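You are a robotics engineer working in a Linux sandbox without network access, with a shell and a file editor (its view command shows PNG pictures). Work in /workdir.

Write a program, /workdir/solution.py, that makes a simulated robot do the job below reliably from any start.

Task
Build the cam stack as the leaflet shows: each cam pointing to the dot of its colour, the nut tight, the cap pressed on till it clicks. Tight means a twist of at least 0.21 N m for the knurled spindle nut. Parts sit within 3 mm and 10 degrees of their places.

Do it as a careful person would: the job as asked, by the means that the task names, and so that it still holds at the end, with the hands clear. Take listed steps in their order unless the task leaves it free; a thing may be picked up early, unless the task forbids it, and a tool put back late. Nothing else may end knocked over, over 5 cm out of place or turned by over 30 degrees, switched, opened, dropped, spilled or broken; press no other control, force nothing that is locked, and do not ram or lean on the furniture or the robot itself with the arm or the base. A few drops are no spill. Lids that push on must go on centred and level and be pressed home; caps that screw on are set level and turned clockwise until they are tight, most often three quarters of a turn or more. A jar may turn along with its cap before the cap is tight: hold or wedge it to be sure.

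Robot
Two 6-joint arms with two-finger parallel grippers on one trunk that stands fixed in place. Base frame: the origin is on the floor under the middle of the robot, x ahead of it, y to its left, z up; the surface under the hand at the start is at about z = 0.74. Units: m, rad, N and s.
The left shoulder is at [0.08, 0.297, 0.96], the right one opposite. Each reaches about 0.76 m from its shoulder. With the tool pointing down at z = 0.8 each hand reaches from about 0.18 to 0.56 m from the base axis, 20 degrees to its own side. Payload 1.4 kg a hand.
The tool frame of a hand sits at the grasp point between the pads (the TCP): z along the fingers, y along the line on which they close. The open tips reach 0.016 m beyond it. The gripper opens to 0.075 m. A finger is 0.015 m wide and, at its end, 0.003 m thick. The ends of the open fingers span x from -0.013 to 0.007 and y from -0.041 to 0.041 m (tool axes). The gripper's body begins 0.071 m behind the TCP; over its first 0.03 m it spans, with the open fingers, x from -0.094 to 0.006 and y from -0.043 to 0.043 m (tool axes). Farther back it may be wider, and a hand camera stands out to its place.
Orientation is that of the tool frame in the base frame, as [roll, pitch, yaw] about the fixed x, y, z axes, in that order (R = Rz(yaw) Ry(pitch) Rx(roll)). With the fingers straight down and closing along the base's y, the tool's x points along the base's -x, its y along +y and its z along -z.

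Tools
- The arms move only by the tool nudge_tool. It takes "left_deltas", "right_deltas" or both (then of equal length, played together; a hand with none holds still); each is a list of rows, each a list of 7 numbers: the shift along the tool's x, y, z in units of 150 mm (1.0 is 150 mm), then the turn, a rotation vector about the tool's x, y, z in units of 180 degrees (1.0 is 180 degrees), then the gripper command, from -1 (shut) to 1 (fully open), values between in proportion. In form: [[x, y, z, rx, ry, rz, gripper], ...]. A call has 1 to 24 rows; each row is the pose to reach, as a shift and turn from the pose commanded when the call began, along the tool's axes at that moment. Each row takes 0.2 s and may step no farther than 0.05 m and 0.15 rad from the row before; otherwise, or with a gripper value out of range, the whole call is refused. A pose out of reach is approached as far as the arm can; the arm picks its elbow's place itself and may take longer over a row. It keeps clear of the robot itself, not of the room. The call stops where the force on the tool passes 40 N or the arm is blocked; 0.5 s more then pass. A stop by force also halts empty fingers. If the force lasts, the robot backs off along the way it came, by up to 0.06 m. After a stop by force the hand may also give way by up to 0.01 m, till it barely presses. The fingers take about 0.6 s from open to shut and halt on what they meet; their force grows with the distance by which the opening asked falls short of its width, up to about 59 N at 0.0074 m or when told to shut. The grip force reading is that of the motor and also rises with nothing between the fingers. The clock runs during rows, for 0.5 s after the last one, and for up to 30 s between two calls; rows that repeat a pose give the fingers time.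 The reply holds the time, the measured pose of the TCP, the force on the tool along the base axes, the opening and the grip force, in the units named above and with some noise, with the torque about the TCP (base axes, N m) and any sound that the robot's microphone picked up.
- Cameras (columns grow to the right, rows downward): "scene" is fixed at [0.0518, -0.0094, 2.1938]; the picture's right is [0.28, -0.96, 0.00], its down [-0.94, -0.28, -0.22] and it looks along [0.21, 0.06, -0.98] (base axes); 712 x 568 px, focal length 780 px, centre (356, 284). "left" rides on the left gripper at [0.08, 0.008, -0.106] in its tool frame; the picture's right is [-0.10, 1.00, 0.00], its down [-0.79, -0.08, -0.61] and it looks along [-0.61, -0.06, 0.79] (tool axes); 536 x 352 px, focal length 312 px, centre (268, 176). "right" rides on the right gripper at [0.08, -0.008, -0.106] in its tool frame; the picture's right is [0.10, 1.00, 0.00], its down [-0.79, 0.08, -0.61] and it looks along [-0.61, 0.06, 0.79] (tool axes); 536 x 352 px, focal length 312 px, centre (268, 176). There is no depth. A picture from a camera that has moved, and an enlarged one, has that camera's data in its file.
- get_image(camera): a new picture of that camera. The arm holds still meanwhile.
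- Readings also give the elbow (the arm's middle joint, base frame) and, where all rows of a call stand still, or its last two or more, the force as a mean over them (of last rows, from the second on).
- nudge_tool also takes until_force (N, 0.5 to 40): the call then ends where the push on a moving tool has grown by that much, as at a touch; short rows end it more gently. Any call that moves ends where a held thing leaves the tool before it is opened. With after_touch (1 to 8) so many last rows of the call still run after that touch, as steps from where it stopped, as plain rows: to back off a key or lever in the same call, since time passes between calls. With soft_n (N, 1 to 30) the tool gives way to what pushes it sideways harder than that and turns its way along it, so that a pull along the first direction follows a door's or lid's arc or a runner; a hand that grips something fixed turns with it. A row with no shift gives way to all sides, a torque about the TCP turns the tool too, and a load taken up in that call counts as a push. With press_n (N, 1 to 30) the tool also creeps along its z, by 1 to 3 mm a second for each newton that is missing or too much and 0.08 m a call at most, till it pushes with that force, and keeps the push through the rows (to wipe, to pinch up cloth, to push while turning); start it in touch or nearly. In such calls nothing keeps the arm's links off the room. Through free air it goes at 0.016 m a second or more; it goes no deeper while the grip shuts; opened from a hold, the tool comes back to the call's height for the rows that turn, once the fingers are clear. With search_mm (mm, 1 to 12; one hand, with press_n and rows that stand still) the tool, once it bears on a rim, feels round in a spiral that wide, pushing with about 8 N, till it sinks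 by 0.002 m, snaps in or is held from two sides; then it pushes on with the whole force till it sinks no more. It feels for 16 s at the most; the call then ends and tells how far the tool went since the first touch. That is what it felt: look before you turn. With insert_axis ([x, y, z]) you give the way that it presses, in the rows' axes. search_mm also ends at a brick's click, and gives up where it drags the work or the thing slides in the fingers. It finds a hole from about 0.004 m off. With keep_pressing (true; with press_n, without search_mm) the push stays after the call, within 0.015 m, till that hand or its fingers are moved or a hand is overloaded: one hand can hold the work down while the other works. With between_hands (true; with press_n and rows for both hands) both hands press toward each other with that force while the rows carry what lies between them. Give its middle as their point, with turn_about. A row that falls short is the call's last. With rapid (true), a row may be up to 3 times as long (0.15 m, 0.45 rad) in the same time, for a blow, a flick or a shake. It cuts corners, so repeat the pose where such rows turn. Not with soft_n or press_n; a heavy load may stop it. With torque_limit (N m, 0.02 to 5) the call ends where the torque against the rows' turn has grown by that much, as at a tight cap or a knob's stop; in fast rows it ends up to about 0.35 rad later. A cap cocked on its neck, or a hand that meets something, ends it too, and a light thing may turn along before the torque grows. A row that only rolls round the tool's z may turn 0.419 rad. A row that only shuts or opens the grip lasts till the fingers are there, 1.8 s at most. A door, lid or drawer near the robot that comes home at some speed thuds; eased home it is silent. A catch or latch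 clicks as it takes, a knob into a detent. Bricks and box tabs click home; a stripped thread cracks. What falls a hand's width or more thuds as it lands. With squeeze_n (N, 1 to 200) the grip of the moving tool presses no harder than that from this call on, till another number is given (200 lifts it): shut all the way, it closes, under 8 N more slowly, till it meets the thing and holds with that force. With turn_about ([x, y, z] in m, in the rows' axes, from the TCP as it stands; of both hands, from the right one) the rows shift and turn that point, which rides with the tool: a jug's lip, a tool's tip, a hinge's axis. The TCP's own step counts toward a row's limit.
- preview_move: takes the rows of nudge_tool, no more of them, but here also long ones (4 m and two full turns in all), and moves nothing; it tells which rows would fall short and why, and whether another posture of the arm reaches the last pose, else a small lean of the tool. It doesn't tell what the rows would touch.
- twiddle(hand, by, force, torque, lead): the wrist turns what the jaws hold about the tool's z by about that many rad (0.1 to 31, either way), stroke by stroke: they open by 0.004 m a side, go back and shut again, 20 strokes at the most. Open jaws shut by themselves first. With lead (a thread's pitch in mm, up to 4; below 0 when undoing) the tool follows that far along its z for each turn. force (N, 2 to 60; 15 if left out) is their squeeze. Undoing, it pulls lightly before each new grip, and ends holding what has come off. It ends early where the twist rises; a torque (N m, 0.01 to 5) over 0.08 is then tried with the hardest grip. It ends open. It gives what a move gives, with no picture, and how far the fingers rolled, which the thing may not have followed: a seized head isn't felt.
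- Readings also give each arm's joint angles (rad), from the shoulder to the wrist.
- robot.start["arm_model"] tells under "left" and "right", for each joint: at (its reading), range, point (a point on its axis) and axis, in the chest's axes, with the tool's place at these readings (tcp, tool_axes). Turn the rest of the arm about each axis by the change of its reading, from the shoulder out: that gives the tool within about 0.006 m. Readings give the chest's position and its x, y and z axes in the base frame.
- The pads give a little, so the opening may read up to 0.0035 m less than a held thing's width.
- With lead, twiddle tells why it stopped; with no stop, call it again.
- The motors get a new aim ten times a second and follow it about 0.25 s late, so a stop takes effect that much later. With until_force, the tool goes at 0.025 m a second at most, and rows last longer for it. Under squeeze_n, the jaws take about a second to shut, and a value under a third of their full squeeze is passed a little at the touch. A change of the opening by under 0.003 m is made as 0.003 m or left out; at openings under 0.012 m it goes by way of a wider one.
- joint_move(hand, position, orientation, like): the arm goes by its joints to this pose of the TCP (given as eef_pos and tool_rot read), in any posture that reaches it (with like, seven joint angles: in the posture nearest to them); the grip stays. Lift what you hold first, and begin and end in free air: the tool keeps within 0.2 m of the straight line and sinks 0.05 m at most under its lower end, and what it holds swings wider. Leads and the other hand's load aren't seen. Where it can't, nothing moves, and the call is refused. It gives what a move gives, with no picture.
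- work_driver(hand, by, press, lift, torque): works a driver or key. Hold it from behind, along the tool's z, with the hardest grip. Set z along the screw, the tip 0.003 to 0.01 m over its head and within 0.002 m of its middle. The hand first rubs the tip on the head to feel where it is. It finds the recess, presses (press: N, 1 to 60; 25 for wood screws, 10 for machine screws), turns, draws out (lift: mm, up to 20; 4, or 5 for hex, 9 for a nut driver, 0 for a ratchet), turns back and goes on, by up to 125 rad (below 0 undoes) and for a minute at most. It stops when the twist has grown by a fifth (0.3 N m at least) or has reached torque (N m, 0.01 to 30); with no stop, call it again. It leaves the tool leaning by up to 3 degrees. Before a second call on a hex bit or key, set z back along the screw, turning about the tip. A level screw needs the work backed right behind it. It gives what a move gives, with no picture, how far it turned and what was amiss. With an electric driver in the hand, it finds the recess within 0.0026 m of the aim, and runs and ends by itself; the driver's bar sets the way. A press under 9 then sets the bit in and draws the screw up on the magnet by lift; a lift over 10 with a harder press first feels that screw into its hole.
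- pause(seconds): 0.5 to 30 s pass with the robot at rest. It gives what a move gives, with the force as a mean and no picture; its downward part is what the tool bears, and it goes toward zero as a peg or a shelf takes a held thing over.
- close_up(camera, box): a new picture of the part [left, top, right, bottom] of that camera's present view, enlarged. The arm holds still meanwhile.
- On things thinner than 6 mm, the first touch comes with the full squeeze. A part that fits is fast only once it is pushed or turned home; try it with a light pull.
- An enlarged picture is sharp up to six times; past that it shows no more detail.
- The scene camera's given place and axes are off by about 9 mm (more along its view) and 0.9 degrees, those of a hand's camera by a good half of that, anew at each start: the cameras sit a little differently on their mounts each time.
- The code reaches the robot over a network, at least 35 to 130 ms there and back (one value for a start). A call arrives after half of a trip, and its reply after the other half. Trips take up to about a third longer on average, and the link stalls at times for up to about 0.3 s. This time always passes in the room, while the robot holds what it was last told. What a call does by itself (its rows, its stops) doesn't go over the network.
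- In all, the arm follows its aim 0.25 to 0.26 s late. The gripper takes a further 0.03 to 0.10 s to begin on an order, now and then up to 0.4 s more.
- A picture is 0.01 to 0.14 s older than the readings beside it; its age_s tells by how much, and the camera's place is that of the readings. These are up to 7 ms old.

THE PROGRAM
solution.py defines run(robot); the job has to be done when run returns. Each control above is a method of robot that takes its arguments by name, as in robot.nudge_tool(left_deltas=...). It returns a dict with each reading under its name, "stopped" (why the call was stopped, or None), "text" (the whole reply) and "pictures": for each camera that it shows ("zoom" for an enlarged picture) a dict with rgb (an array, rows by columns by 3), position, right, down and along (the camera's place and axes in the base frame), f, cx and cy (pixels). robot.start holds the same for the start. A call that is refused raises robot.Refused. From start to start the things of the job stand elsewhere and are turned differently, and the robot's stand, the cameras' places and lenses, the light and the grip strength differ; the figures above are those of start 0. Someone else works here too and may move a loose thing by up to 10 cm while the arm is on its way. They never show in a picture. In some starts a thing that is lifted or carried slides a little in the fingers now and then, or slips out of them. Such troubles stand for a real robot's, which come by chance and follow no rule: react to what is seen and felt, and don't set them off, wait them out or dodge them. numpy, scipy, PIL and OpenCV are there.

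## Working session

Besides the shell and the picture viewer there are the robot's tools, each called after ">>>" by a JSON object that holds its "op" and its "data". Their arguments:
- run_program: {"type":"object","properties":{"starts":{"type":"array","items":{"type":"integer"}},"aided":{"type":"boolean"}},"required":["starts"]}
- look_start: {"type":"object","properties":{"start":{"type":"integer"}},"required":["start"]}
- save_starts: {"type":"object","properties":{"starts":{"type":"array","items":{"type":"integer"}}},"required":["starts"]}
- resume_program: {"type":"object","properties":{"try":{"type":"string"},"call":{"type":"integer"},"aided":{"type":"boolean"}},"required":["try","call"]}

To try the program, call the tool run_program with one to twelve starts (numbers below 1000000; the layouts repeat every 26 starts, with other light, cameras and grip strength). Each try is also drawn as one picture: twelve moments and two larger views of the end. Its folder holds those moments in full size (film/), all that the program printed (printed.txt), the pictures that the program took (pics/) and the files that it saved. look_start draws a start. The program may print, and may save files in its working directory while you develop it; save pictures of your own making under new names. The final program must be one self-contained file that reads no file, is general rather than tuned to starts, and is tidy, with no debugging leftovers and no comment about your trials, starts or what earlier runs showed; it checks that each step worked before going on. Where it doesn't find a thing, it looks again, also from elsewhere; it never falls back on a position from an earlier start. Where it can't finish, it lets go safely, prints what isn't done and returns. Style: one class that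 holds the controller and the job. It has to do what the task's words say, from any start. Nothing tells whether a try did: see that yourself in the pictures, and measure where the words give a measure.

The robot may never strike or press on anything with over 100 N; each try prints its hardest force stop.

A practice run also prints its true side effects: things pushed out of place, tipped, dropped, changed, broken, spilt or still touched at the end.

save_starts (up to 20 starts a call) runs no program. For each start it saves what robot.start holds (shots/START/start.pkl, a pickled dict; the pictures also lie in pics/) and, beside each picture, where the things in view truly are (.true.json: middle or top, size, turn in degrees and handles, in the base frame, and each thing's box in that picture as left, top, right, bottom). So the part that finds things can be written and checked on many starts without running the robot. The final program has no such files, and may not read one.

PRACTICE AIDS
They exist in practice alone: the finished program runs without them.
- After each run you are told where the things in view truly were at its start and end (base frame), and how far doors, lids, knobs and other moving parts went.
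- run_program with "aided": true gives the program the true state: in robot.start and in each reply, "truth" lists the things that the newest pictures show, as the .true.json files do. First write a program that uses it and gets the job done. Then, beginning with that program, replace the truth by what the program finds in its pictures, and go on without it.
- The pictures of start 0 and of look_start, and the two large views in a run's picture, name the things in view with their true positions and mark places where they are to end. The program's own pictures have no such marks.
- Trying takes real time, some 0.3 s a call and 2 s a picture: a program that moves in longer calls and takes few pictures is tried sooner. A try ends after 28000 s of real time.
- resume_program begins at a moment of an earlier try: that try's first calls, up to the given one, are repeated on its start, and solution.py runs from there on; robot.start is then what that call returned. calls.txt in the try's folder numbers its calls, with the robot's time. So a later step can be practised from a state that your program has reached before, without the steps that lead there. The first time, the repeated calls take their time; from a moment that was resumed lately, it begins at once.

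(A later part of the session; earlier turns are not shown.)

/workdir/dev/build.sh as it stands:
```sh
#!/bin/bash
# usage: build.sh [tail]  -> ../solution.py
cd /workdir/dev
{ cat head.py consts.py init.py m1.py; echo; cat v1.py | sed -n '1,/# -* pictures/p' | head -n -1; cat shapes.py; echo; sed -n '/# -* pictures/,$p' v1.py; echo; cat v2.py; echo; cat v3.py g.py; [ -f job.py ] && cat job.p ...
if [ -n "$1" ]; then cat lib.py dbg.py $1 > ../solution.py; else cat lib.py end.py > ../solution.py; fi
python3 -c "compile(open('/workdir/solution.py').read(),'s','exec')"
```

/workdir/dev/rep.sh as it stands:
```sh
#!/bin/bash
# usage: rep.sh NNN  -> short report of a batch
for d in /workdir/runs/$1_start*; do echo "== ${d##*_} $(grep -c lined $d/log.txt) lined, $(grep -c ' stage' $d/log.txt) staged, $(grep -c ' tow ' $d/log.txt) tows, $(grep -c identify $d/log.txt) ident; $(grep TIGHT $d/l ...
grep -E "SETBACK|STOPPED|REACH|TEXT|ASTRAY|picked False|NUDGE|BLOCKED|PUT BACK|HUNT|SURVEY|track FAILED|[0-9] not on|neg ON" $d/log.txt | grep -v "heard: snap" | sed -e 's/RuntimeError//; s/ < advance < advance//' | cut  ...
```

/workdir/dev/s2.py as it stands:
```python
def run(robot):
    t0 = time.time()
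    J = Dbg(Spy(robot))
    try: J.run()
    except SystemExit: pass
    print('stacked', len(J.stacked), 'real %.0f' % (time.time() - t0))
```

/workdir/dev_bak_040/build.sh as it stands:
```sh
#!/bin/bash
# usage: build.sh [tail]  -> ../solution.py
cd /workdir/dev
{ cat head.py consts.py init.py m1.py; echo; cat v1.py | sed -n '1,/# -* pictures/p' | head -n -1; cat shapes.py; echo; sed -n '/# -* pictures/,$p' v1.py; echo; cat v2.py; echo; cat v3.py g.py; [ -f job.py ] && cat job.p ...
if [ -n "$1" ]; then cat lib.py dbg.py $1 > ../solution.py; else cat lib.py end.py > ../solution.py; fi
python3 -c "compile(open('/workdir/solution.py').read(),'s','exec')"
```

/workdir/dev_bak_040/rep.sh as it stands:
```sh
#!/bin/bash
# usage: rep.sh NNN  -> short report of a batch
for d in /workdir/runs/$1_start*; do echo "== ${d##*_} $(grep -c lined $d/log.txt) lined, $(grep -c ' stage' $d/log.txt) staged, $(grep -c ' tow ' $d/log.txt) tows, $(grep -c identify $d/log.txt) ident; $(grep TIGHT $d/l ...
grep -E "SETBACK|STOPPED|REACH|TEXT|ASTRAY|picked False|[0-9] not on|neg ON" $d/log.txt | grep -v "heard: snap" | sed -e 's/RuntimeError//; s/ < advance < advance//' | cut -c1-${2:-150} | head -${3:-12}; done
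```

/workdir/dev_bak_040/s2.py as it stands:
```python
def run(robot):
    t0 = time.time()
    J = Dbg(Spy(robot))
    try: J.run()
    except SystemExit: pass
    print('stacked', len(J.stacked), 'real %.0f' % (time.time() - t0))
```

```bash
cd /workdir/dev && cat dbg.py && ./build.sh s2.py && echo built
```

```text
import pickle, time, traceback, functools
from PIL import Image
np.set_printoptions(precision=1, suppress=True, linewidth=200)
class Spy:
    def __init__(s, robot):
        s.r = robot; s.start = robot.start; s.Refused = robot.Refused; s.last = robot.start.get('truth'); s.n = 0; s.t = 0
    def __getattr__(s, name):
        def call(**k):
            r = getattr(s.r, name)(**k); s.n += 1; s.t = r.get('time', s.t)
            if r.get('truth'): s.last = r['truth']
            if r.get('stopped'): log('  STOPPED', s.n, r['stopped'])
            for line in r.get('text', '').split('\n'):
                if 'out of reach' in line: log('  REACH', s.n, line[:200])
                if name == 'nudge_tool' and not line.startswith(('left', 'right', 'chest', 'time', 'stop')): log('  TEXT', s.n, line[:150])
            return r
        return call
LOG = open('log.txt', 'w')
def log(*a):
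    print(*a, file=LOG, flush=True)
def slim(view):
    return dict(rgb=view.rgb, f=view.f, centre=view.centre, pose=view.pose, free=np.packbits(view.free), arm=view.arm.name, joints=view.joints, cast=view.arm.cast)
def six(e):
    return '[%.1f %.1f %.1f|%.1f %.1f %.1f]' % (*(e[:3] * 1e3), *(e[3:] / DEG))
class Dbg(CamStacker):
    truths = []
    def say(s, *a): log('%4d' % s.robot.n, *a)
    def snap(s, view, items, tag, others=()):
        im = np.ascontiguousarray(view.rgb).astype(np.uint8).copy()
        for shape, pose in items:
            idx, rim = s.visible(shape, pose, view.pose[:3, 3], others)
            px, n, l, j, ins = s.outline(view, shape, pose, idx)
            for p, r in zip(px[ins], rim[ins]): cv2.circle(im, tuple(np.rint(p * 16).astype(int)), 8, (255, 0, 255) if r else (0, 255, 255), -1, cv2.LINE_AA, 4)
        cv2.putText(im, '%d %s' % (s.robot.n, tag), (3, 14), 0, .5, (255, 255, 255))
        Image.fromarray(im).save('d%04d_%s.jpg' % (s.robot.n, tag.split()[0]), quality=85)
    def drive(s, arm, aims, **o):
        ok = super().drive(arm, aims, **o)
        if np.abs(arm.joints - aims[-1]).max() > 0.12 and not arm.push: s.say('  ASTRAY', len(aims), (arm.joints - aims[-1]) / DEG, [l for l in s.reply['text'].split('\n') if not l.startswith(('left_', 'right_', 'chest'))])
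        return ok
    def checkpoint(s, tag):
        state = {k: v for k, v in vars(s).items() if k not in ('robot', 'reply', 'last_view', 'verbose', 'setbacks')}
        for k in s.kinds.values(): k.t, k.templates = k.templates, None
        ts = [vars(k).pop('t') for k in s.kinds.values()]
        pickle.dump(state, open('ck_%04d_%s.pkl' % (s.robot.n, tag), 'wb'))
        for k, t in zip(s.kinds.values(), ts): k.templates = t
    @classmethod
    def restore(cls, robot, path):
        s = cls.__new__(cls); vars(s).update(pickle.load(open(path, 'rb'))); s.robot = Spy(robot); s.reply = robot.start
        vars(s).setdefault('surveys', 1); vars(s).setdefault('fumbles', 0); s.board = s.board_shape()
        for k, new in zip(s.kinds.values(), s.make_kinds().values()): vars(k).update(vars(new))
        for a in s.arms: vars(a).setdefault('lean', 0); a.held and vars(a.held).setdefault('span', 2 * a.held.kind.radius)
        s.robot.n = int(path.split('ck_')[-1][:4]); return s
    def advance(s):
        s.checkpoint('%d%s' % (len(s.stacked), 'h' if s.hand.held else 'u' if s.unchecked else '')); super().advance()
    def recover(s):
        s.checkpoint('%dr' % len(s.stacked)); super().recover()
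    def attempt(s, action):
        def wrapped():
            try: action()
            except Exception as e:
                s.say('SETBACK', repr(e), ' < '.join(f.name for f in traceback.extract_tb(e.__traceback__)[:0:-1]))
                if not isinstance(e, Trouble): log(traceback.format_exc())
                s.setbacks = getattr(s, 'setbacks', 0) + 1
                if s.setbacks > 5: raise SystemExit
                raise
        return super().attempt(wrapped)
    def add_to_assembly(s):
        super().add_to_assembly()
        s.say('DONE', ORDER[len(s.stacked) - 1], 't %.0f' % s.robot.t)
        if len(s.stacked) < 14 and s.last_view is not None:
            look = s.look; s.look = lambda *a: s.last_view; s.negative = True
            kind, seat = s.seat(); ledge = LEDGES[kind.name] + kind.half
            try: s.sight_height(s.hand, np.r_[np.arange(seat[2, 3], min(ledge, seat[2, 3] + 0.012), 0.005)])
            finally: del s.look; s.negative = False
    negative = False
    last_view = None
    def map_table(s, views):
        first = s.bare is None
        super().map_table(views)
        if first:
            pickle.dump(dict(views=[slim(v) for v in views], errors=s.errors, doubt=s.doubt, truths=s.truths, start=s.robot.start, joints=[a.joints for a in s.arms]), open('state.pkl', 'wb'))
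    def look(s, arm, points=None, pad=12):
        v = super().look(arm, points, pad); s.truths.append(s.robot.last); s.last_view = v; return v
    def learn(s, view, found, target, expected=None, loose=np.zeros(6)):
        views = [view]
        e = gap(found.pose, s.stand if target == 'stand' else expected)
        ok = super().learn(view, found, target, expected, loose)
        s.say('   learn', views[0].arm.name, target, '%.2f/%.2f' % (found.score, found.seen), six(e), '' if ok else 'REJECTED')
        if target == 'stand': s.snap(views[0], [(s.assembly, s.stand)] + s.screens(views[0].arm), 'stand %.2f' % found.score, s.screens(views[0].arm))
        return ok
    def track_stand(s, view, pose=None):
        ok = super().track_stand(view, pose); views = [view]
        if not ok: s.say('   track FAILED'); s.snap(views[0], [(s.assembly, s.stand)], 'trackfail')
        return ok
    def refit(s, view, kind, pose, prior=ROUGH_PRIOR):
        f = super().refit(view, kind, pose, prior)
        s.say('   refit', kind.name, '%.2f' % f.score, six(gap(f.pose, pose))); s.snap(view, [(kind.shape, f.pose)], 'refit %.2f' % f.score); return f
    def identify(s, view, point, names, slack, pixels=None):
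        p = super().identify(view, point, names, slack, pixels)
        if pixels is None:
            s.say('  identify', ' '.join('%s %.2f' % (n, g.merit) for n, g in p.guesses.items()), (s.middle(p) - point) * 1e3, 'tilt %.0f' % (np.arccos(p.pose[2, 2]) / DEG))
            s.snap(view, [(p.kind.shape, p.found.pose)] + [(s.board_shape(), b) for b in s.boards], 'ident %s %.2f' % (p.kind.name, p.merit))
        return p
    def pick(s, part, plan):
        s.say(' pick', part.kind.name, plan.arm.name, 'cost %.1f tilt %.0f span %.0f elbow %.2f' % (plan.cost, np.arcsin(-plan.pose[2, 0]) / DEG, plan.span * 1e3, s.solve(plan.arm, plan.pose, -1)[2]), part.pose[:3, 3] * 1e3)
        ok = super().pick(part, plan); s.say(' picked', ok, 'width %.1f' % (plan.arm.width * 1e3), plan.arm.held.grasp[:3, 3] * 1e3 if ok else ''); return ok
    def nudge(s, part, plan):
        s.say(' NUDGE', part.kind.name, plan.arm.name, 'cost %.1f tilt %.0f' % (plan.cost, np.arcsin(-plan.pose[2, 0]) / DEG), part.pose[:3, 3] * 1e3, plan.slide * 1e3); super().nudge(part, plan)
    def set_grip(s, arm, opening, **o):
        super().set_grip(arm, opening, **o)
        if opening == 0 and not s.unchecked: s.say('  shut %.1f' % (arm.width * 1e3), 'pad', apply(s.tool(arm), PAD) * 1e3, 'F', s.reply[arm.name + '_wrist_force'])
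    def ease_to(s, arm, pose):
        ok = super().ease_to(arm, pose); s.say('  eased' if ok else '  BLOCKED', six(gap(s.tool(arm), pose))); return ok
    def lift(s, arm, part, span):
        s.say('  gripped', (inverse(s.tool(arm)) @ part.pose)[:3, 3] * 1e3); ok = super().lift(arm, part, span)
        if not ok: s.say('PUT BACK')
        return ok
    def hunt(s):
        s.say('HUNT', ORDER[len(s.stacked)]); return super().hunt()
    def survey(s):
        if s.surveys: s.say('SURVEY')
        super().survey()
    def stage(s, arm):
        s.say(' stage'); super().stage(arm)
    def tow(s, arm, *a):
        s.say(' tow', arm.name, s.stand[:2, 3] * 1e3, s.plan_drag() * 1e3); super().tow(arm, *a); s.say(' towed', s.stand[:2, 3] * 1e3)
    def place(s, arm, yaw):
        s.say(' place', arm.held.name, arm.name, 'slant %.0f' % (s.slant(arm.held.grasp) / DEG), arm.held.grasp[:3, 3] * 1e3); super().place(arm, yaw)
    def line_up(s, arm, *a):
        n = s.robot.n; pose = super().line_up(arm, *a); g = arm.held.grasp
        s.say('  lined', s.robot.n - n, six(gap(s.tool(arm) @ g, pose @ g))); return pose
    def slide_to(s, arm, pose, height):
        h = super().slide_to(arm, pose, height); g = arm.held.grasp; e = gap(s.tool(arm) @ g, pose @ g); e[2] = h - height
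        s.say('  slid to %.1f' % (height * 1e3), six(e), 'F', s.reply[arm.name + '_wrist_force'][2]); return h
    def sight_height(s, arm, heights):
        fit = s.fit; last = []
        s.fit = lambda *a, **k: (last.append((a, fit(*a, **k))), last[-1][1])[1]
        try: pose = super().sight_height(arm, heights)
        finally: del s.fit
        a, f = max(last, key=lambda x: x[1].score); s.say(('neg ' if s.negative else '') + ('ON SPINDLE' if pose is not None else 'not on spindle'), ORDER[len(s.stacked)], '%.2f' % f.score, six(gap(inverse(s.stand) @ f.pose, s.seat()[1])))
        if not s.negative: s.snap(a[0][0], [(a[1], f.pose)], 'seat %.2f' % f.score, [(s.assembly, s.stand)])
        return pose
    def swivel(s, arm, height, swing, free=False):
        t = super().swivel(arm, height, swing, free)
        if not free: s.say('  swivel %.0f twist %.2f push %.0f/%.0f' % (swing / DEG, t, arm.push, s.reply[arm.name + '_wrist_force'][2]), six(gap(s.tool(arm), s.upright(arm, height, swing))))
        return t
    def tighten(s, arm, height):
        t = super().tighten(arm, height); s.say('TIGHTENED %.2f idle %.2f %s lean %.0f' % (t, np.median(s.idle), arm.name, arm.lean / DEG)); return t
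    def truth(s, *names):
        return ' '.join('%s %s yaw %.0f tilt %.0f;' % (t['name'][-6:], np.array(t['centre']) * 1e3, t['yaw'], t['tilt']) for t in s.robot.last or [] if any(n in t['name'] for n in names))
    verbose = False
    def follow(s, arm, path, pace=0.035, free=True, **o):
        j0, lag = arm.joints.copy(), arm.aim - arm.joints
        ok = super().follow(arm, path, pace, free, **o)
        if s.verbose: s.say('      ask', np.rint((path[-1] - j0) * 1e3).astype(int), 'err', np.rint((arm.joints - path[-1]) * 1e3).astype(int), 'lag0', np.rint(lag * 1e3).astype(int))
        return ok
built
```

>>> {"op": "run_program", "data": {"starts": [4,10,11,2,6,13,14,15,16,17,19,20], "aided": false}}

```text
start 4: the program ran to its end; ended at 1138 s after 645 calls; force stops 0; side effects: none; picture: runs/041_start4/film.png
truly, at the start (base frame, m): spindle stand middle [0.469, -0.002, 0.826], turned -152.0 degrees; red cam middle [0.458, 0.256, 0.762], turned 70.0 degrees; brass spacer ring middle [0.344, -0.222, 0.762], turned -86.0 degrees; white cam middle [0.333, 0.098, 0.744], turned -15.0 degrees; brass spacer ring middle [0.368, -0.472, 0.744], turned -3.0 degrees; green cam middle [0.274, 0.23, 0.744], turned 52.0 degrees; yellow cam middle [0.462, 0.166, 0.762], turned 19.0 degrees; brass spacer ring middle [0.559, -0.211, 0.744], turned 135.0 degrees; blue cam middle [0.461, 0.34, 0.762], turned 44.0 degrees; brass spacer ring middle [0.454, -0.442, 0.762], turned -42.0 degrees; orange cam middle [0.287, 0.324, 0.753], turned 8.0 degrees; bronze bearing sleeve middle [0.323, -0.358, 0.765], turned 20.0 degrees; knurled spindle nut middle [0.428, -0.347, 0.765], turned -90.0 degrees; black spindle cap middle [0.424, -0.498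, 0.751], turned -59.0 degrees; black parts board middle [0.389, -0.316, 0.749], turned -90.0 degrees; black parts board middle [0.41, 0.25, 0.749], turned -90.0 degrees
truly, at the end (base frame, m): spindle stand middle [0.364, -0.016, 0.826], turned -162.0 degrees; red cam middle [0.359, -0.012, 0.768], turned 138.0 degrees; brass spacer ring middle [0.364, -0.016, 0.777], turned -74.0 degrees; white cam middle [0.363, -0.023, 0.786], turned -99.0 degrees; brass spacer ring middle [0.364, -0.016, 0.849], turned 61.0 degrees; green cam middle [0.37, -0.014, 0.804], turned 19.0 degrees; brass spacer ring middle [0.364, -0.017, 0.813], turned 142.0 degrees; yellow cam middle [0.358, -0.018, 0.822], turned -163.0 degrees; brass spacer ring middle [0.364, -0.016, 0.795], turned 154.0 degrees; blue cam middle [0.366, -0.01, 0.84], turned 74.0 degrees; orange cam middle [0.368, -0.021, 0.858], turned -48.0 degrees; bronze bearing sleeve middle [0.364, -0.016, 0.885], turned 161.0 degrees; knurled spindle nut middle [0.364, -0.016, 0.87], turned -76.0 degrees; black spindle cap middle [0.364, -0.016, 0.907], turned 14.0 degrees; black parts board middle [0.389, -0.316, 0.749], turned -90.0 degrees; black parts board middle [0.41, 0.25, 0.749], turned -90.0 degrees
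The cam stack is built.
stacked 14 real 3071

start 10: the program ran to its end; ended at 1257 s after 662 calls; force stops 0; side effects: none; picture: runs/041_start10/film.png
truly, at the start (base frame, m): spindle stand middle [0.548, -0.084, 0.826], turned -68.0 degrees; red cam middle [0.558, 0.256, 0.762], turned 70.0 degrees; brass spacer ring middle [0.508, -0.268, 0.762], turned -1.0 degrees; white cam middle [0.413, 0.112, 0.755], turned -170.0 degrees; brass spacer ring middle [0.495, -0.482, 0.752], turned -171.0 degrees; green cam middle [0.485, 0.202, 0.762], turned -149.0 degrees; brass spacer ring middle [0.493, -0.406, 0.762], turned 84.0 degrees; yellow cam middle [0.562, 0.166, 0.762], turned 19.0 degrees; brass spacer ring middle [0.581, -0.267, 0.762], turned 170.0 degrees; blue cam middle [0.561, 0.34, 0.762], turned 44.0 degrees; brass spacer ring middle [0.423, -0.336, 0.762], turned -3.0 degrees; orange cam middle [0.387, 0.276, 0.744], turned -94.0 degrees; bronze bearing sleeve middle [0.369, -0.347, 0.747], turned 9.0 degrees; knurled spindle nut middle [0.544, -0.372, 0.765], turned -93.0 degrees; black spindle cap middle [0.426, -0.425, 0.769], turned 59.0 degrees; black parts board middle [0.51, 0.25, 0.749], turned -90.0 degrees
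truly, at the end (base frame, m): spindle stand middle [0.376, -0.005, 0.826], turned -80.0 degrees; red cam middle [0.371, -0.009, 0.768], turned -141.0 degrees; white cam middle [0.383, -0.008, 0.786], turned -21.0 degrees; green cam middle [0.375, 0.001, 0.804], turned 99.0 degrees; yellow cam middle [0.377, -0.012, 0.822], turned -83.0 degrees; blue cam middle [0.37, -0.003, 0.84], turned 156.0 degrees; orange cam middle [0.382, -0.002, 0.858], turned 34.0 degrees; bronze bearing sleeve middle [0.376, -0.005, 0.885], turned 71.0 degrees; knurled spindle nut middle [0.376, -0.005, 0.87], turned -176.0 degrees; black spindle cap middle [0.376, -0.005, 0.907], turned 121.0 degrees; black parts board middle [0.505, -0.339, 0.749], turned -93.0 degrees; black parts board middle [0.51, 0.25, 0.749], turned -90.0 degrees
The cam stack is built.
stacked 14 real 3204

start 11: the program ran to its end; ended at 1390 s after 788 calls; force stops 0; side effects: none; picture: runs/041_start11/film.png
truly, at the start (base frame, m): spindle stand middle [0.599, -0.031, 0.826], turned -20.0 degrees; red cam middle [0.619, 0.414, 0.762], turned -166.0 degrees; brass spacer ring middle [0.506, -0.185, 0.762], turned -94.0 degrees; white cam middle [0.423, 0.147, 0.744], turned 83.0 degrees; brass spacer ring middle [0.409, -0.386, 0.752], turned -100.0 degrees; green cam middle [0.572, 0.304, 0.762], turned -162.0 degrees; brass spacer ring middle [0.513, -0.421, 0.752], turned 175.0 degrees; yellow cam middle [0.645, 0.294, 0.762], turned -64.0 degrees; brass spacer ring middle [0.67, -0.166, 0.744], turned 92.0 degrees; blue cam middle [0.617, 0.482, 0.755], turned 0.0 degrees; brass spacer ring middle [0.471, -0.242, 0.762], turned 139.0 degrees; orange cam middle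 [0.487, 0.243, 0.744], turned -68.0 degrees; bronze bearing sleeve middle [0.449, -0.433, 0.747], turned -2.0 degrees; knurled spindle nut middle [0.572, -0.32, 0.765], turned -98.0 degrees; black spindle cap middle [0.465, -0.302, 0.769], turned 151.0 degrees; black parts board middle [0.537, -0.283, 0.749], turned -98.0 degrees
truly, at the end (base frame, m): spindle stand middle [0.417, 0.011, 0.826], turned -40.0 degrees; red cam middle [0.416, 0.005, 0.768], turned -100.0 degrees; white cam middle [0.423, 0.014, 0.786], turned 20.0 degrees; green cam middle [0.412, 0.015, 0.804], turned 140.0 degrees; yellow cam middle [0.422, 0.007, 0.822], turned -41.0 degrees; blue cam middle [0.41, 0.01, 0.84], turned -164.0 degrees; orange cam middle [0.418, 0.018, 0.858], turned 75.0 degrees; bronze bearing sleeve middle [0.417, 0.011, 0.885], turned 44.0 degrees; knurled spindle nut middle [0.417, 0.011, 0.87], turned 169.0 degrees; black spindle cap middle [0.417, 0.011, 0.907], turned -169.0 degrees; black parts board middle [0.537, -0.283, 0.749], turned -98.0 degrees; black parts board middle [0.595, 0.331, 0.749], turned -78.0 degrees
The cam stack is built.
stacked 14 real 3405

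start 2: the program ran to its end; ended at 1169 s after 665 calls; force stops 0; side effects: none; picture: runs/041_start2/film.png
truly, at the start (base frame, m): spindle stand middle [0.522, -0.062, 0.826], turned 38.0 degrees; red cam middle [0.557, 0.272, 0.762], turned 67.0 degrees; brass spacer ring middle [0.484, -0.288, 0.762], turned -171.0 degrees; white cam middle [0.408, 0.18, 0.762], turned -167.0 degrees; green cam middle [0.394, 0.368, 0.752], turned -113.0 degrees; brass spacer ring middle [0.326, -0.293, 0.744], turned 130.0 degrees; yellow cam middle [0.557, 0.182, 0.762], turned 16.0 degrees; brass spacer ring middle [0.485, -0.192, 0.744], turned 10.0 degrees; blue cam middle [0.518, 0.417, 0.754], turned -54.0 degrees; brass spacer ring middle [0.41, -0.294, 0.762], turned 114.0 degrees; orange cam middle [0.485, 0.231, 0.762], turned 113.0 degrees; bronze bearing sleeve middle [0.492, -0.48, 0.747], turned 55.0 degrees; knurled spindle nut middle [0.475, -0.366, 0.765], turned -95.0 degrees; black spindle cap middle [0.416, -0.349, 0.769], turned 81.0 degrees; black parts board middle [0.508, 0.268, 0.749], turned -92.0 degrees; black parts board middle [0.438, -0.331, 0.749], turned -95.0 degrees
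truly, at the end (base frame, m): spindle stand middle [0.352, 0.011, 0.826], turned 32.0 degrees; red cam middle [0.358, 0.008, 0.768], turned -28.0 degrees; brass spacer ring middle [0.352, 0.011, 0.831], turned -83.0 degrees; white cam middle [0.352, 0.018, 0.786], turned 92.0 degrees; brass spacer ring middle [0.352, 0.011, 0.849], turned -4.0 degrees; green cam middle [0.346, 0.008, 0.804], turned -148.0 degrees; brass spacer ring middle [0.352, 0.011, 0.795], turned 170.0 degrees; yellow cam middle [0.358, 0.014, 0.822], turned 31.0 degrees; brass spacer ring middle [0.352, 0.011, 0.777], turned -71.0 degrees; blue cam middle [0.352, 0.004, 0.84], turned -91.0 degrees; brass spacer ring middle [0.352, 0.011, 0.813], turned -166.0 degrees; orange cam middle [0.347, 0.014, 0.858], turned 147.0 degrees; bronze bearing sleeve middle [0.352, 0.011, 0.885], turned -168.0 degrees; knurled spindle nut middle [0.352, 0.011, 0.87], turned -151.0 degrees; black spindle cap middle [0.352, 0.011, 0.907], turned 161.0 degrees; black parts board middle [0.438, -0.331, 0.749], turned -95.0 degrees
The cam stack is built.
stacked 14 real 3048

start 6: the program ran to its end; ended at 1115 s after 606 calls; force stops 0; side effects: none; picture: runs/041_start6/film.png
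truly, at the start (base frame, m): spindle stand middle [0.522, -0.103, 0.826], turned 68.0 degrees; red cam middle [0.553, 0.272, 0.762], turned 72.0 degrees; brass spacer ring middle [0.457, -0.216, 0.762], turned -137.0 degrees; white cam middle [0.486, 0.198, 0.762], turned 138.0 degrees; brass spacer ring middle [0.374, -0.286, 0.744], turned -106.0 degrees; green cam middle [0.414, 0.179, 0.762], turned -120.0 degrees; brass spacer ring middle [0.402, -0.469, 0.744], turned 73.0 degrees; yellow cam middle [0.561, 0.182, 0.762], turned 21.0 degrees; brass spacer ring middle [0.627, -0.244, 0.744], turned 94.0 degrees; blue cam middle [0.551, 0.356, 0.762], turned 47.0 degrees; brass spacer ring middle [0.427, -0.421, 0.762], turned -36.0 degrees; orange cam middle [0.373, 0.313, 0.744], turned 59.0 degrees; bronze bearing sleeve middle [0.452, -0.367, 0.765], turned 9.0 degrees; knurled spindle nut middle [0.55, -0.351, 0.765], turned -90.0 degrees; black spindle cap middle [0.518, -0.434, 0.769], turned -146.0 degrees; black parts board middle [0.51, -0.32, 0.749], turned -90.0 degrees
truly, at the end (base frame, m): spindle stand middle [0.358, 0.016, 0.826], turned 61.0 degrees; red cam middle [0.364, 0.016, 0.768], turned 2.0 degrees; white cam middle [0.355, 0.022, 0.786], turned 121.0 degrees; green cam middle [0.355, 0.01, 0.804], turned -119.0 degrees; yellow cam middle [0.361, 0.022, 0.822], turned 61.0 degrees; blue cam middle [0.361, 0.01, 0.84], turned -61.0 degrees; orange cam middle [0.351, 0.016, 0.858], turned 177.0 degrees; bronze bearing sleeve middle [0.358, 0.016, 0.885], turned -38.0 degrees; knurled spindle nut middle [0.358, 0.016, 0.87], turned -143.0 degrees; black spindle cap middle [0.358, 0.016, 0.907], turned -77.0 degrees; black parts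 board middle [0.51, -0.32, 0.749], turned -90.0 degrees; black parts board middle [0.505, 0.263, 0.749], turned -87.0 degrees
The cam stack is built.
stacked 14 real 3032

start 13: the program ran to its end; ended at 1145 s after 626 calls; force stops 0; side effects: none; picture: runs/041_start13/film.png
truly, at the start (base frame, m): spindle stand middle [0.45, -0.004, 0.826], turned -124.0 degrees; red cam middle [0.587, 0.15, 0.744], turned -157.0 degrees; brass spacer ring middle [0.463, -0.283, 0.762], turned 96.0 degrees; white cam middle [0.465, 0.141, 0.762], turned -34.0 degrees; brass spacer ring middle [0.317, -0.418, 0.744], turned 48.0 degrees; green cam middle [0.448, 0.379, 0.762], turned -68.0 degrees; brass spacer ring middle [0.506, -0.424, 0.762], turned -97.0 degrees; yellow cam middle [0.545, 0.288, 0.762], turned 42.0 degrees; brass spacer ring middle [0.542, -0.152, 0.744], turned -124.0 degrees; blue cam middle [0.52, 0.36, 0.762], turned -141.0 degrees; brass spacer ring middle [0.46, -0.445, 0.762], turned -107.0 degrees; orange cam middle [0.322, 0.314, 0.744], turned -157.0 degrees; bronze bearing sleeve middle [0.456, -0.39, 0.765], turned -112.0 degrees; knurled spindle nut middle [0.503, -0.369, 0.765], turned -94.0 degrees; black spindle cap middle [0.382, -0.305, 0.769], turned 61.0 degrees; black parts board middle [0.494, 0.281, 0.749], turned -75.0 degrees
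truly, at the end (base frame, m): spindle stand middle [0.366, 0.007, 0.826], turned -122.0 degrees; red cam middle [0.359, 0.007, 0.768], turned 178.0 degrees; white cam middle [0.369, 0.001, 0.786], turned -62.0 degrees; green cam middle [0.369, 0.013, 0.804], turned 58.0 degrees; yellow cam middle [0.362, 0.002, 0.822], turned -122.0 degrees; blue cam middle [0.363, 0.013, 0.84], turned 116.0 degrees; orange cam middle [0.372, 0.006, 0.858], turned -7.0 degrees; bronze bearing sleeve middle [0.366, 0.007, 0.885], turned 10.0 degrees; knurled spindle nut middle [0.366, 0.007, 0.87], turned -67.0 degrees; black spindle cap middle [0.366, 0.007, 0.907], turned 104.0 degrees; black parts board middle [0.465, -0.335, 0.749], turned -94.0 degrees; black parts board middle [0.494, 0.281, 0.749], turned -75.0 degrees
The cam stack is built.
stacked 14 real 3191

start 14: the program ran to its end; ended at 1116 s after 629 calls; force stops 0; side effects: none; picture: runs/041_start14/film.png
truly, at the start (base frame, m): spindle stand middle [0.548, 0.104, 0.826], turned -163.0 degrees; red cam middle [0.515, 0.361, 0.762], turned 67.0 degrees; brass spacer ring middle [0.508, -0.026, 0.762], turned 161.0 degrees; white cam middle [0.348, 0.443, 0.744], turned 37.0 degrees; brass spacer ring middle [0.4, -0.085, 0.752], turned -126.0 degrees; green cam middle [0.373, 0.33, 0.762], turned 111.0 degrees; brass spacer ring middle [0.518, -0.123, 0.762], turned 146.0 degrees; yellow cam middle [0.514, 0.271, 0.762], turned 16.0 degrees; brass spacer ring middle [0.574, -0.055, 0.762], turned 13.0 degrees; blue cam middle [0.516, 0.429, 0.762], turned 10.0 degrees; brass spacer ring middle [0.337, -0.235, 0.752], turned 123.0 degrees; orange cam middle [0.42, 0.246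, 0.762], turned 139.0 degrees; bronze bearing sleeve middle [0.426, -0.36, 0.747], turned 104.0 degrees; knurled spindle nut middle [0.511, -0.2, 0.765], turned -116.0 degrees; black spindle cap middle [0.447, -0.223, 0.769], turned -105.0 degrees; black parts board middle [0.466, 0.358, 0.749], turned -93.0 degrees
truly, at the end (base frame, m): spindle stand middle [0.37, 0.044, 0.826], turned 160.0 degrees; white cam middle [0.365, 0.04, 0.786], turned -140.0 degrees; green cam middle [0.376, 0.042, 0.804], turned -20.0 degrees; yellow cam middle [0.364, 0.046, 0.822], turned 160.0 degrees; blue cam middle [0.375, 0.048, 0.84], turned 39.0 degrees; orange cam middle [0.371, 0.037, 0.858], turned -84.0 degrees; bronze bearing sleeve middle [0.37, 0.044, 0.885], turned 166.0 degrees; knurled spindle nut middle [0.37, 0.044, 0.87], turned -139.0 degrees; black spindle cap middle [0.37, 0.044, 0.907], turned -67.0 degrees; black parts board middle [0.466, 0.358, 0.749], turned -93.0 degrees; duster middle [0.621, -0.434, 0.757], its own corners [[0.685, -0.503, 0.741], [0.721, -0.427, 0.749], [0.531, -0.388, 0.741], [0.56, -0.526, 0.741]], 27% lying open; black parts board middle [0.489, -0.155, 0.749], turned -116.0 degrees
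The cam stack is built.
stacked 14 real 2950

start 15: the program ran to its end; ended at 1337 s after 714 calls; force stops 0; side effects: none; picture: runs/041_start15/film.png
truly, at the start (base frame, m): spindle stand middle [0.469, 0.067, 0.826], turned 122.0 degrees; red cam middle [0.463, 0.434, 0.762], turned 68.0 degrees; brass spacer ring middle [0.367, -0.034, 0.752], turned -179.0 degrees; white cam middle [0.382, 0.372, 0.762], turned -95.0 degrees; brass spacer ring middle [0.463, -0.149, 0.762], turned -25.0 degrees; green cam middle [0.315, 0.413, 0.762], turned -70.0 degrees; brass spacer ring middle [0.408, -0.264, 0.762], turned -68.0 degrees; yellow cam middle [0.464, 0.344, 0.762], turned 17.0 degrees; brass spacer ring middle [0.552, -0.04, 0.744], turned 81.0 degrees; blue cam middle [0.466, 0.582, 0.744], turned -131.0 degrees; brass spacer ring middle [0.361, -0.353, 0.744], turned -43.0 degrees; orange cam middle [0.292, 0.305, 0.744], turned -48.0 degrees; bronze bearing sleeve middle [0.428, -0.33, 0.747], turned -1.0 degrees; knurled spindle nut middle [0.461, -0.2, 0.765], turned -89.0 degrees; black spindle cap middle [0.355, -0.191, 0.769], turned 87.0 degrees; black parts board middle [0.414, 0.43, 0.749], turned -92.0 degrees
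truly, at the end (base frame, m): spindle stand middle [0.374, 0.059, 0.826], turned 110.0 degrees; red cam middle [0.378, 0.063, 0.768], turned 49.0 degrees; brass spacer ring middle [0.374, 0.059, 0.813], turned -157.0 degrees; white cam middle [0.368, 0.06, 0.786], turned 170.0 degrees; brass spacer ring middle [0.374, 0.058, 0.777], turned -39.0 degrees; green cam middle [0.376, 0.052, 0.804], turned -69.0 degrees; brass spacer ring middle [0.374, 0.058, 0.831], turned -134.0 degrees; yellow cam middle [0.372, 0.065, 0.822], turned 110.0 degrees; brass spacer ring middle [0.374, 0.059, 0.795], turned 52.0 degrees; blue cam middle [0.38, 0.057, 0.84], turned -13.0 degrees; brass spacer ring middle [0.374, 0.059, 0.849], turned 21.0 degrees; orange cam middle [0.37, 0.054, 0.858], turned -135.0 degrees; bronze bearing sleeve middle [0.374, 0.058, 0.885], turned 90.0 degrees; knurled spindle nut middle [0.374, 0.059, 0.87], turned -112.0 degrees; black spindle cap middle [0.374, 0.059, 0.907], turned 125.0 degrees; black parts board middle [0.414, 0.43, 0.749], turned -92.0 degrees
The cam stack is built.
stacked 14 real 3374

start 16: the program ran to its end; ended at 1089 s after 630 calls; force stops 0; side effects: none; picture: runs/041_start16/film.png
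truly, at the start (base frame, m): spindle stand middle [0.447, 0.05, 0.826], turned 133.0 degrees; red cam middle [0.508, 0.356, 0.762], turned 70.0 degrees; brass spacer ring middle [0.424, -0.105, 0.762], turned 10.0 degrees; white cam middle [0.323, 0.228, 0.744], turned -110.0 degrees; brass spacer ring middle [0.376, -0.194, 0.762], turned -32.0 degrees; green cam middle [0.373, 0.415, 0.762], turned -2.0 degrees; brass spacer ring middle [0.465, -0.316, 0.762], turned -90.0 degrees; yellow cam middle [0.512, 0.266, 0.762], turned 19.0 degrees; brass spacer ring middle [0.52, -0.058, 0.744], turned -53.0 degrees; blue cam middle [0.511, 0.441, 0.762], turned 44.0 degrees; brass spacer ring middle [0.418, -0.216, 0.762], turned 154.0 degrees; orange cam middle [0.386, 0.311, 0.762], turned -174.0 degrees; bronze bearing sleeve middle [0.323, -0.267, 0.747], turned -24.0 degrees; knurled spindle nut middle [0.503, -0.252, 0.765], turned -95.0 degrees; black spindle cap middle [0.484, -0.371, 0.751], turned 146.0 degrees; black parts board middle [0.46, 0.35, 0.749], turned -90.0 degrees
truly, at the end (base frame, m): spindle stand middle [0.354, 0.014, 0.826], turned 128.0 degrees; red cam middle [0.356, 0.02, 0.768], turned 70.0 degrees; brass spacer ring middle [0.354, 0.014, 0.777], turned -11.0 degrees; white cam middle [0.347, 0.013, 0.786], turned -172.0 degrees; brass spacer ring middle [0.354, 0.014, 0.813], turned -7.0 degrees; green cam middle [0.358, 0.009, 0.804], turned -52.0 degrees; brass spacer ring middle [0.354, 0.014, 0.849], turned -80.0 degrees; yellow cam middle [0.35, 0.019, 0.822], turned 127.0 degrees; brass spacer ring middle [0.353, 0.014, 0.795], turned -72.0 degrees; blue cam middle [0.36, 0.015, 0.84], turned 5.0 degrees; brass spacer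 ring middle [0.353, 0.014, 0.831], turned -175.0 degrees; orange cam middle [0.351, 0.008, 0.858], turned -117.0 degrees; bronze bearing sleeve middle [0.354, 0.014, 0.885], turned 43.0 degrees; knurled spindle nut middle [0.354, 0.014, 0.87], turned -64.0 degrees; black spindle cap middle [0.354, 0.014, 0.907], turned -103.0 degrees; black parts board middle [0.46, 0.35, 0.749], turned -90.0 degrees
The cam stack is built.
stacked 14 real 3040

start 17: the program ran to its end; ended at 1265 s after 680 calls; force stops 0; side effects: none; picture: runs/041_start17/film.png
truly, at the start (base frame, m): spindle stand middle [0.413, 0.085, 0.826], turned 123.0 degrees; red cam middle [0.508, 0.406, 0.762], turned 70.0 degrees; brass spacer ring middle [0.418, -0.069, 0.762], turned -89.0 degrees; white cam middle [0.338, 0.429, 0.744], turned 53.0 degrees; brass spacer ring middle [0.495, -0.36, 0.744], turned -49.0 degrees; green cam middle [0.327, 0.359, 0.744], turned 82.0 degrees; brass spacer ring middle [0.453, -0.331, 0.744], turned 4.0 degrees; yellow cam middle [0.512, 0.316, 0.762], turned 19.0 degrees; brass spacer ring middle [0.582, -0.059, 0.744], turned 29.0 degrees; blue cam middle [0.513, 0.547, 0.752], turned 155.0 degrees; brass spacer ring middle [0.46, -0.253, 0.762], turned -52.0 degrees; orange cam middle [0.424, 0.347, 0.762], turned 119.0 degrees; bronze bearing sleeve middle [0.394, -0.137, 0.765], turned 175.0 degrees; knurled spindle nut middle [0.496, -0.197, 0.765], turned -93.0 degrees; black spindle cap middle [0.359, -0.263, 0.769], turned -46.0 degrees; black parts board middle [0.46, 0.4, 0.749], turned -90.0 degrees
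truly, at the end (base frame, m): spindle stand middle [0.362, 0.052, 0.826], turned 116.0 degrees; red cam middle [0.366, 0.057, 0.768], turned 56.0 degrees; brass spacer ring middle [0.362, 0.052, 0.777], turned 6.0 degrees; white cam middle [0.356, 0.053, 0.786], turned 176.0 degrees; green cam middle [0.365, 0.046, 0.804], turned -64.0 degrees; brass spacer ring middle [0.362, 0.052, 0.831], turned 83.0 degrees; yellow cam middle [0.36, 0.058, 0.822], turned 114.0 degrees; brass spacer ring middle [0.363, 0.052, 0.795], turned 71.0 degrees; blue cam middle [0.369, 0.051, 0.84], turned -8.0 degrees; orange cam middle [0.358, 0.047, 0.858], turned -129.0 degrees; bronze bearing sleeve middle [0.362, 0.052, 0.885], turned 148.0 degrees; knurled spindle nut middle [0.362, 0.052, 0.87], turned -132.0 degrees; black spindle cap middle [0.362, 0.052, 0.907], turned -6.0 degrees; black parts board middle [0.46, 0.4, 0.749], turned -90.0 degrees; black parts board middle [0.458, -0.164, 0.749], turned -93.0 degrees
The cam stack is built.
stacked 14 real 3194

start 19: the program ran to its end; ended at 1250 s after 707 calls; force stops 0; side effects: none; picture: runs/041_start19/film.png
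truly, at the start (base frame, m): spindle stand middle [0.591, 0.131, 0.826], turned -70.0 degrees; red cam middle [0.556, 0.439, 0.762], turned 72.0 degrees; brass spacer ring middle [0.386, -0.089, 0.762], turned -127.0 degrees; white cam middle [0.43, 0.273, 0.744], turned -172.0 degrees; brass spacer ring middle [0.438, -0.344, 0.744], turned 110.0 degrees; green cam middle [0.478, 0.563, 0.76], turned -41.0 degrees; brass spacer ring middle [0.323, -0.212, 0.752], turned -90.0 degrees; yellow cam middle [0.566, 0.309, 0.762], turned 144.0 degrees; brass spacer ring middle [0.552, -0.072, 0.744], turned 141.0 degrees; blue cam middle [0.555, 0.523, 0.762], turned 46.0 degrees; brass spacer ring middle [0.316, -0.132, 0.744], turned -29.0 degrees; orange cam middle [0.385, 0.471, 0.744], turned -121.0 degrees; bronze bearing sleeve middle [0.486, -0.277, 0.765], turned -22.0 degrees; knurled spindle nut middle [0.474, -0.191, 0.765], turned -90.0 degrees; black spindle cap middle [0.428, -0.234, 0.769], turned -87.0 degrees; black parts board middle [0.508, 0.431, 0.749], turned -88.0 degrees
truly, at the end (base frame, m): spindle stand middle [0.354, 0.051, 0.826], turned -74.0 degrees; red cam middle [0.349, 0.046, 0.768], turned -134.0 degrees; green cam middle [0.352, 0.057, 0.804], turned 106.0 degrees; blue cam middle [0.348, 0.053, 0.84], turned 163.0 degrees; orange cam middle [0.359, 0.055, 0.858], turned 42.0 degrees; bronze bearing sleeve middle [0.354, 0.051, 0.885], turned 40.0 degrees; knurled spindle nut middle [0.354, 0.051, 0.87], turned -78.0 degrees; black spindle cap middle [0.354, 0.051, 0.907], turned -11.0 degrees; black parts board middle [0.508, 0.431, 0.749], turned -88.0 degrees; black parts board middle [0.435, -0.16, 0.749], turned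 -90.0 degrees
The cam stack is built.
stacked 14 real 3265

start 20: the program ran to its end; ended at 1266 s after 695 calls; force stops 0; side effects: none; picture: runs/041_start20/film.png
truly, at the start (base frame, m): spindle stand middle [0.505, 0.071, 0.826], turned 131.0 degrees; red cam middle [0.558, 0.356, 0.762], turned 70.0 degrees; brass spacer ring middle [0.52, -0.16, 0.762], turned -116.0 degrees; white cam middle [0.386, 0.284, 0.744], turned 72.0 degrees; brass spacer ring middle [0.503, -0.268, 0.762], turned -14.0 degrees; green cam middle [0.414, 0.422, 0.762], turned 168.0 degrees; brass spacer ring middle [0.394, -0.26, 0.744], turned -92.0 degrees; yellow cam middle [0.562, 0.266, 0.762], turned 19.0 degrees; brass spacer ring middle [0.59, -0.064, 0.744], turned -75.0 degrees; blue cam middle [0.561, 0.44, 0.762], turned 44.0 degrees; brass spacer ring middle [0.435, -0.36, 0.752], turned -77.0 degrees; orange cam middle [0.457, 0.337, 0.762], turned 113.0 degrees; bronze bearing sleeve middle [0.549, -0.202, 0.765], turned -36.0 degrees; knurled spindle nut middle [0.55, -0.251, 0.765], turned -90.0 degrees; black spindle cap middle [0.541, -0.385, 0.751], turned -86.0 degrees; black parts board middle [0.51, 0.35, 0.749], turned -90.0 degrees
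truly, at the end (base frame, m): spindle stand middle [0.373, 0.019, 0.826], turned 128.0 degrees; red cam middle [0.375, 0.025, 0.768], turned 68.0 degrees; white cam middle [0.366, 0.018, 0.786], turned -173.0 degrees; green cam middle [0.377, 0.013, 0.804], turned -52.0 degrees; yellow cam middle [0.369, 0.024, 0.822], turned 128.0 degrees; blue cam middle [0.379, 0.019, 0.84], turned 5.0 degrees; orange cam middle [0.37, 0.013, 0.858], turned -116.0 degrees; bronze bearing sleeve middle [0.373, 0.019, 0.885], turned -26.0 degrees; knurled spindle nut middle [0.373, 0.019, 0.87], turned -70.0 degrees; black spindle cap middle [0.373, 0.019, 0.907], turned -34.0 degrees; black parts board middle [0.51, 0.35, 0.749], turned -90.0 degrees; black parts board middle [0.51, -0.22, 0.749], turned -90.0 degrees
The cam stack is built.
stacked 14 real 3323
```

```bash
cd /workdir/dev && ./rep.sh 041 170 14; for d in /workdir/runs/041_start*; do echo -n "${d##*_}:$(grep -c 'heard: snap' $d/log.txt) "; done; echo; ls /workdir/runs/041_start14 | grep -v '^d0\|^ck_'
```

```text
== start10 25 lined, 1 staged, 1 tows, 23 ident; TIGHTENED 0.36 idle 0.11 left lean 3 
 157  picked False width 21.0 
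 431  NUDGE cam left cost 0.4 tilt -0 [375.3 289.4 744.6] [-35.3 -13.4   0. ]
== start11 25 lined, 3 staged, 1 tows, 27 ident; TIGHTENED 0.37 idle 0.11 left lean 6 
 364 HUNT blue
 383 SURVEY
 519  NUDGE cam left cost 0.4 tilt -0 [483.5 246.2 745.1] [-35.5 -14.2   0. ]
 701    track FAILED
== start13 27 lined, 0 staged, 1 tows, 18 ident; TIGHTENED 0.37 idle 0.09 left lean 3 
  63  NUDGE cam left cost 1.5 tilt 30 [593.8 152.4 744.6] [-13.8 -36.4   0. ]
 357  picked False width 36.0 
== start14 28 lined, 1 staged, 1 tows, 19 ident; TIGHTENED 0.32 idle 0.09 left lean 0 
== start15 29 lined, 2 staged, 1 tows, 26 ident; TIGHTENED 0.39 idle 0.11 left lean 0 
  TEXT 118 the left forearm leant on something, up to 5 N
  TEXT 119 the left forearm leant on something, up to 8 N
  TEXT 120 the left forearm leant on something, up to 6 N
  TEXT 121 the left forearm leant on something, up to 5 N
  TEXT 122 the left forearm leant on something, up to 4 N
 122  picked False width 36.1 
 458  NUDGE cam left cost 0.4 tilt -0 [279.  308.7 745.1] [-35.   15.3   0. ]
== start16 28 lined, 1 staged, 1 tows, 15 ident; TIGHTENED 0.33 idle 0.11 left lean 3 
== start17 26 lined, 2 staged, 1 tows, 22 ident; TIGHTENED 0.31 idle 0.09 left lean 0 
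 222  picked False width 47.6 
 369  NUDGE cam left cost 1.0 tilt -0 [522.1 548.6 753.5] [-14.1  35.4   0. ]
== start19 26 lined, 4 staged, 1 tows, 27 ident; TIGHTENED 0.32 idle 0.09 left lean 3 
 125  NUDGE cam left cost 0.4 tilt -0 [442.8 271.9 745.1] [-14.8 -35.9   0. ]
 425  picked False width 36.0 
 476  NUDGE cam left cost 0.4 tilt -0 [392.1 477.1 745.8] [-36.1  10.9   0. ]
== start2 31 lined, 0 staged, 1 tows, 21 ident; TIGHTENED 0.34 idle 0.10 right lean 3 
 170  picked False width 35.5 
 332  picked False width 47.5 
== start20 26 lined, 2 staged, 1 tows, 32 ident; TIGHTENED 0.36 idle 0.10 left lean 3 
 142  NUDGE cam left cost 0.4 tilt -0 [389.9 270.  745.9] [-37.9   6.    0. ]
 425 PUT BACK
 425  picked False width 36.5 
 475 PUT BACK
 475  picked False width 48.2 
== start4 25 lined, 1 staged, 1 tows, 16 ident; TIGHTENED 0.35 idle 0.11 right lean 3 
 130  NUDGE cam left cost 0.4 tilt -0 [326.4 101.1 744.7] [-14.4 -29.1   0. ]
== start6 26 lined, 0 staged, 1 tows, 15 ident; TIGHTENED 0.32 idle 0.09 right lean 3 
 228  picked False width 36.1 
start10:1 start11:1 start13:1 start14:1 start15:1 start16:1 start17:1 start19:1 start2:1 start20:1 start4:1 start6:1 
calls.txt
film
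film.png
log.txt
pics
printed.txt
solution.py
state.pkl
```

View /workdir/runs/041_start14/film.png

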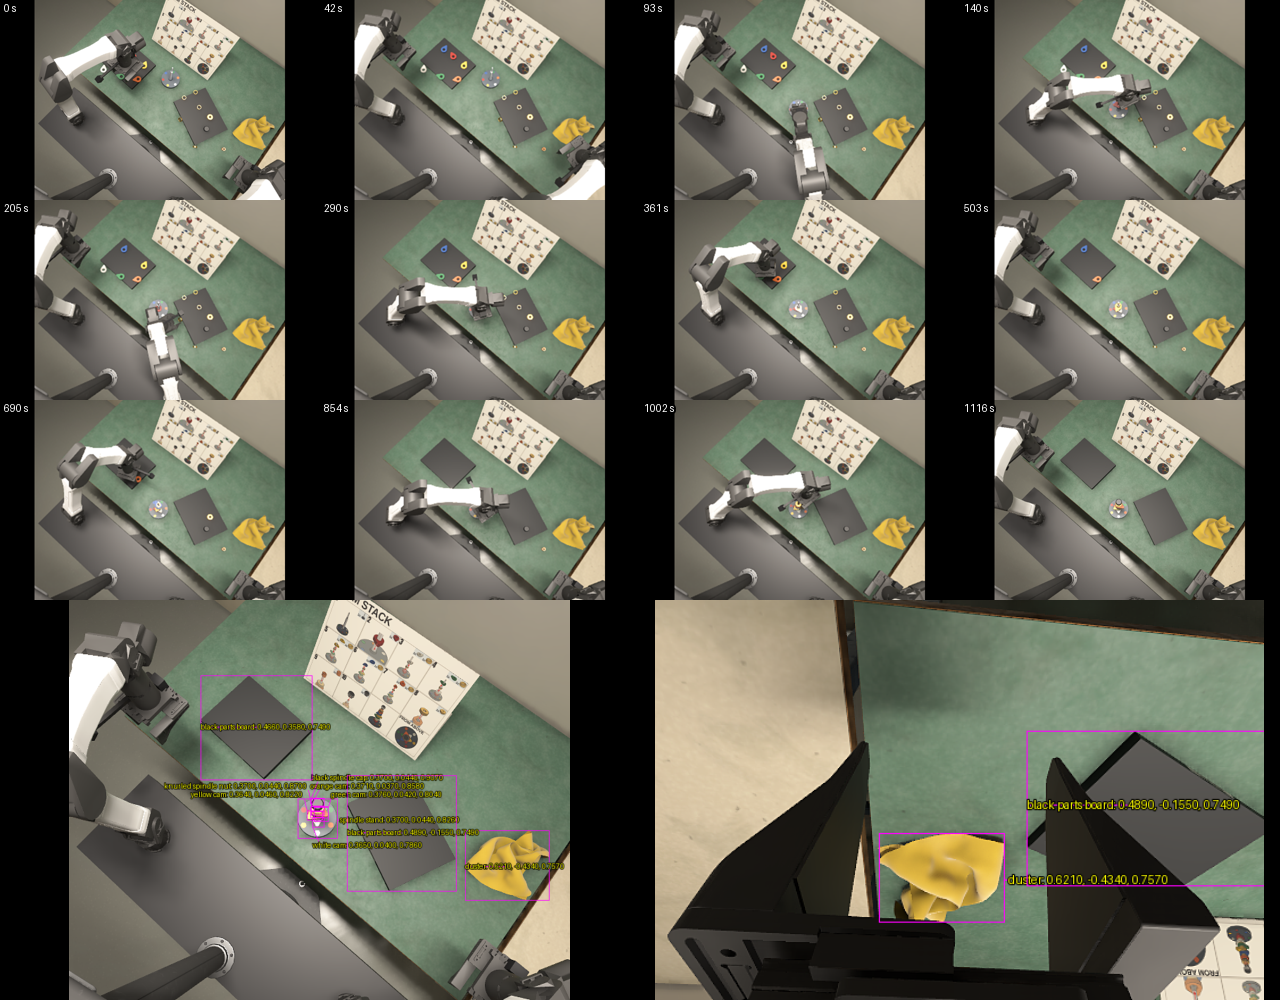

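```bash
cd /workdir/runs/041_start15 && awk '$1>=100 && $1<=135 || /TEXT 1[12]/' log.txt | cut -c1-190 | head -50; sed -n '112,126p' calls.txt | cut -c1-200; ls | grep -E '^(d01[0-3]|ck_01)'; ls film
```

```text
 101   shut 22.8 pad [351.  -33.6 753. ] F [-2.4, 3.5, 6.2]
 101   gripped [-2.2 -0.5 13.8]
 103    refit ring 0.83 [-0.2 1.5 0.1|0.1 0.4 0.7]
 103  picked True width 22.8 [-1.  -0.2 12.9]
 103  stage
 112   identify cam 0.28 ring 0.74 sleeve 0.51 nut 0.35 cap 0.01 [ 3.4 -0.7  0.1] tilt 0
 112    learn left table 0.74/1.00 [0.0 0.0 0.5|0.0 0.0 0.0] 
 113  pick ring left cost 1.5 tilt -0 span 24 elbow 2.22 [271.3 159.4 744.6]
 115    refit ring 0.82 [-1.1 -0.3 0.2|0.1 -0.2 1.2]
 115    learn left table 0.82/1.00 [0.0 0.0 0.2|0.0 0.0 0.0] 
 117   eased [6.6 -4.1 2.7|-0.8 -1.0 -0.0]
  TEXT 118 the left forearm leant on something, up to 5 N
  TEXT 119 the left forearm leant on something, up to 8 N
  TEXT 120 the left forearm leant on something, up to 6 N
 120   shut 0.0 pad [276.3 156.8 747.6] F [-3.8, 2.8, 5.4]
  TEXT 121 the left forearm leant on something, up to 5 N
  TEXT 122 the left forearm leant on something, up to 4 N
 122  picked False width 36.1 
 123   identify cam 0.18 ring 0.29 sleeve 0.23 nut 0.12 cap 0.12 [  1.3 -23.2   7.9] tilt 83
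 129   identify cam 0.18 ring 0.13 sleeve 0.13 nut 0.15 cap 0.09 [-7.1 -5.3 18.7] tilt 62
112 222.8 s get_image
113 227.7 s nudge_tool
114 229.4 s nudge_tool
115 229.5 s close_up
116 231.2 s nudge_tool
117 232.7 s nudge_tool
118 234.1 s nudge_tool
119 235.6 s nudge_tool
120 237.4 s nudge_tool
121 238.9 s nudge_tool
122 240.7 s nudge_tool
123 240.8 s get_image
124 244.4 s nudge_tool
125 244.5 s get_image
126 249.3 s nudge_tool
ck_0103_1h.pkl
ck_0110_1.pkl
ck_0148_1h.pkl
ck_0162_1u.pkl
ck_0165_2.pkl
ck_0180_2h.pkl
ck_0194_2u.pkl
ck_0197_3.pkl
d0103_refit.jpg
d0112_ident.jpg
d0115_refit.jpg
d0123_ident.jpg
d0129_ident.jpg
d0136_ident.jpg
d0139_refit.jpg
00_0s.png
01_39s.png
02_104s.png
03_155s.png
04_228s.png
05_324s.png
06_450s.png
07_621s.png
08_857s.png
09_1008s.png
10_1183s.png
11_1337s.png
```

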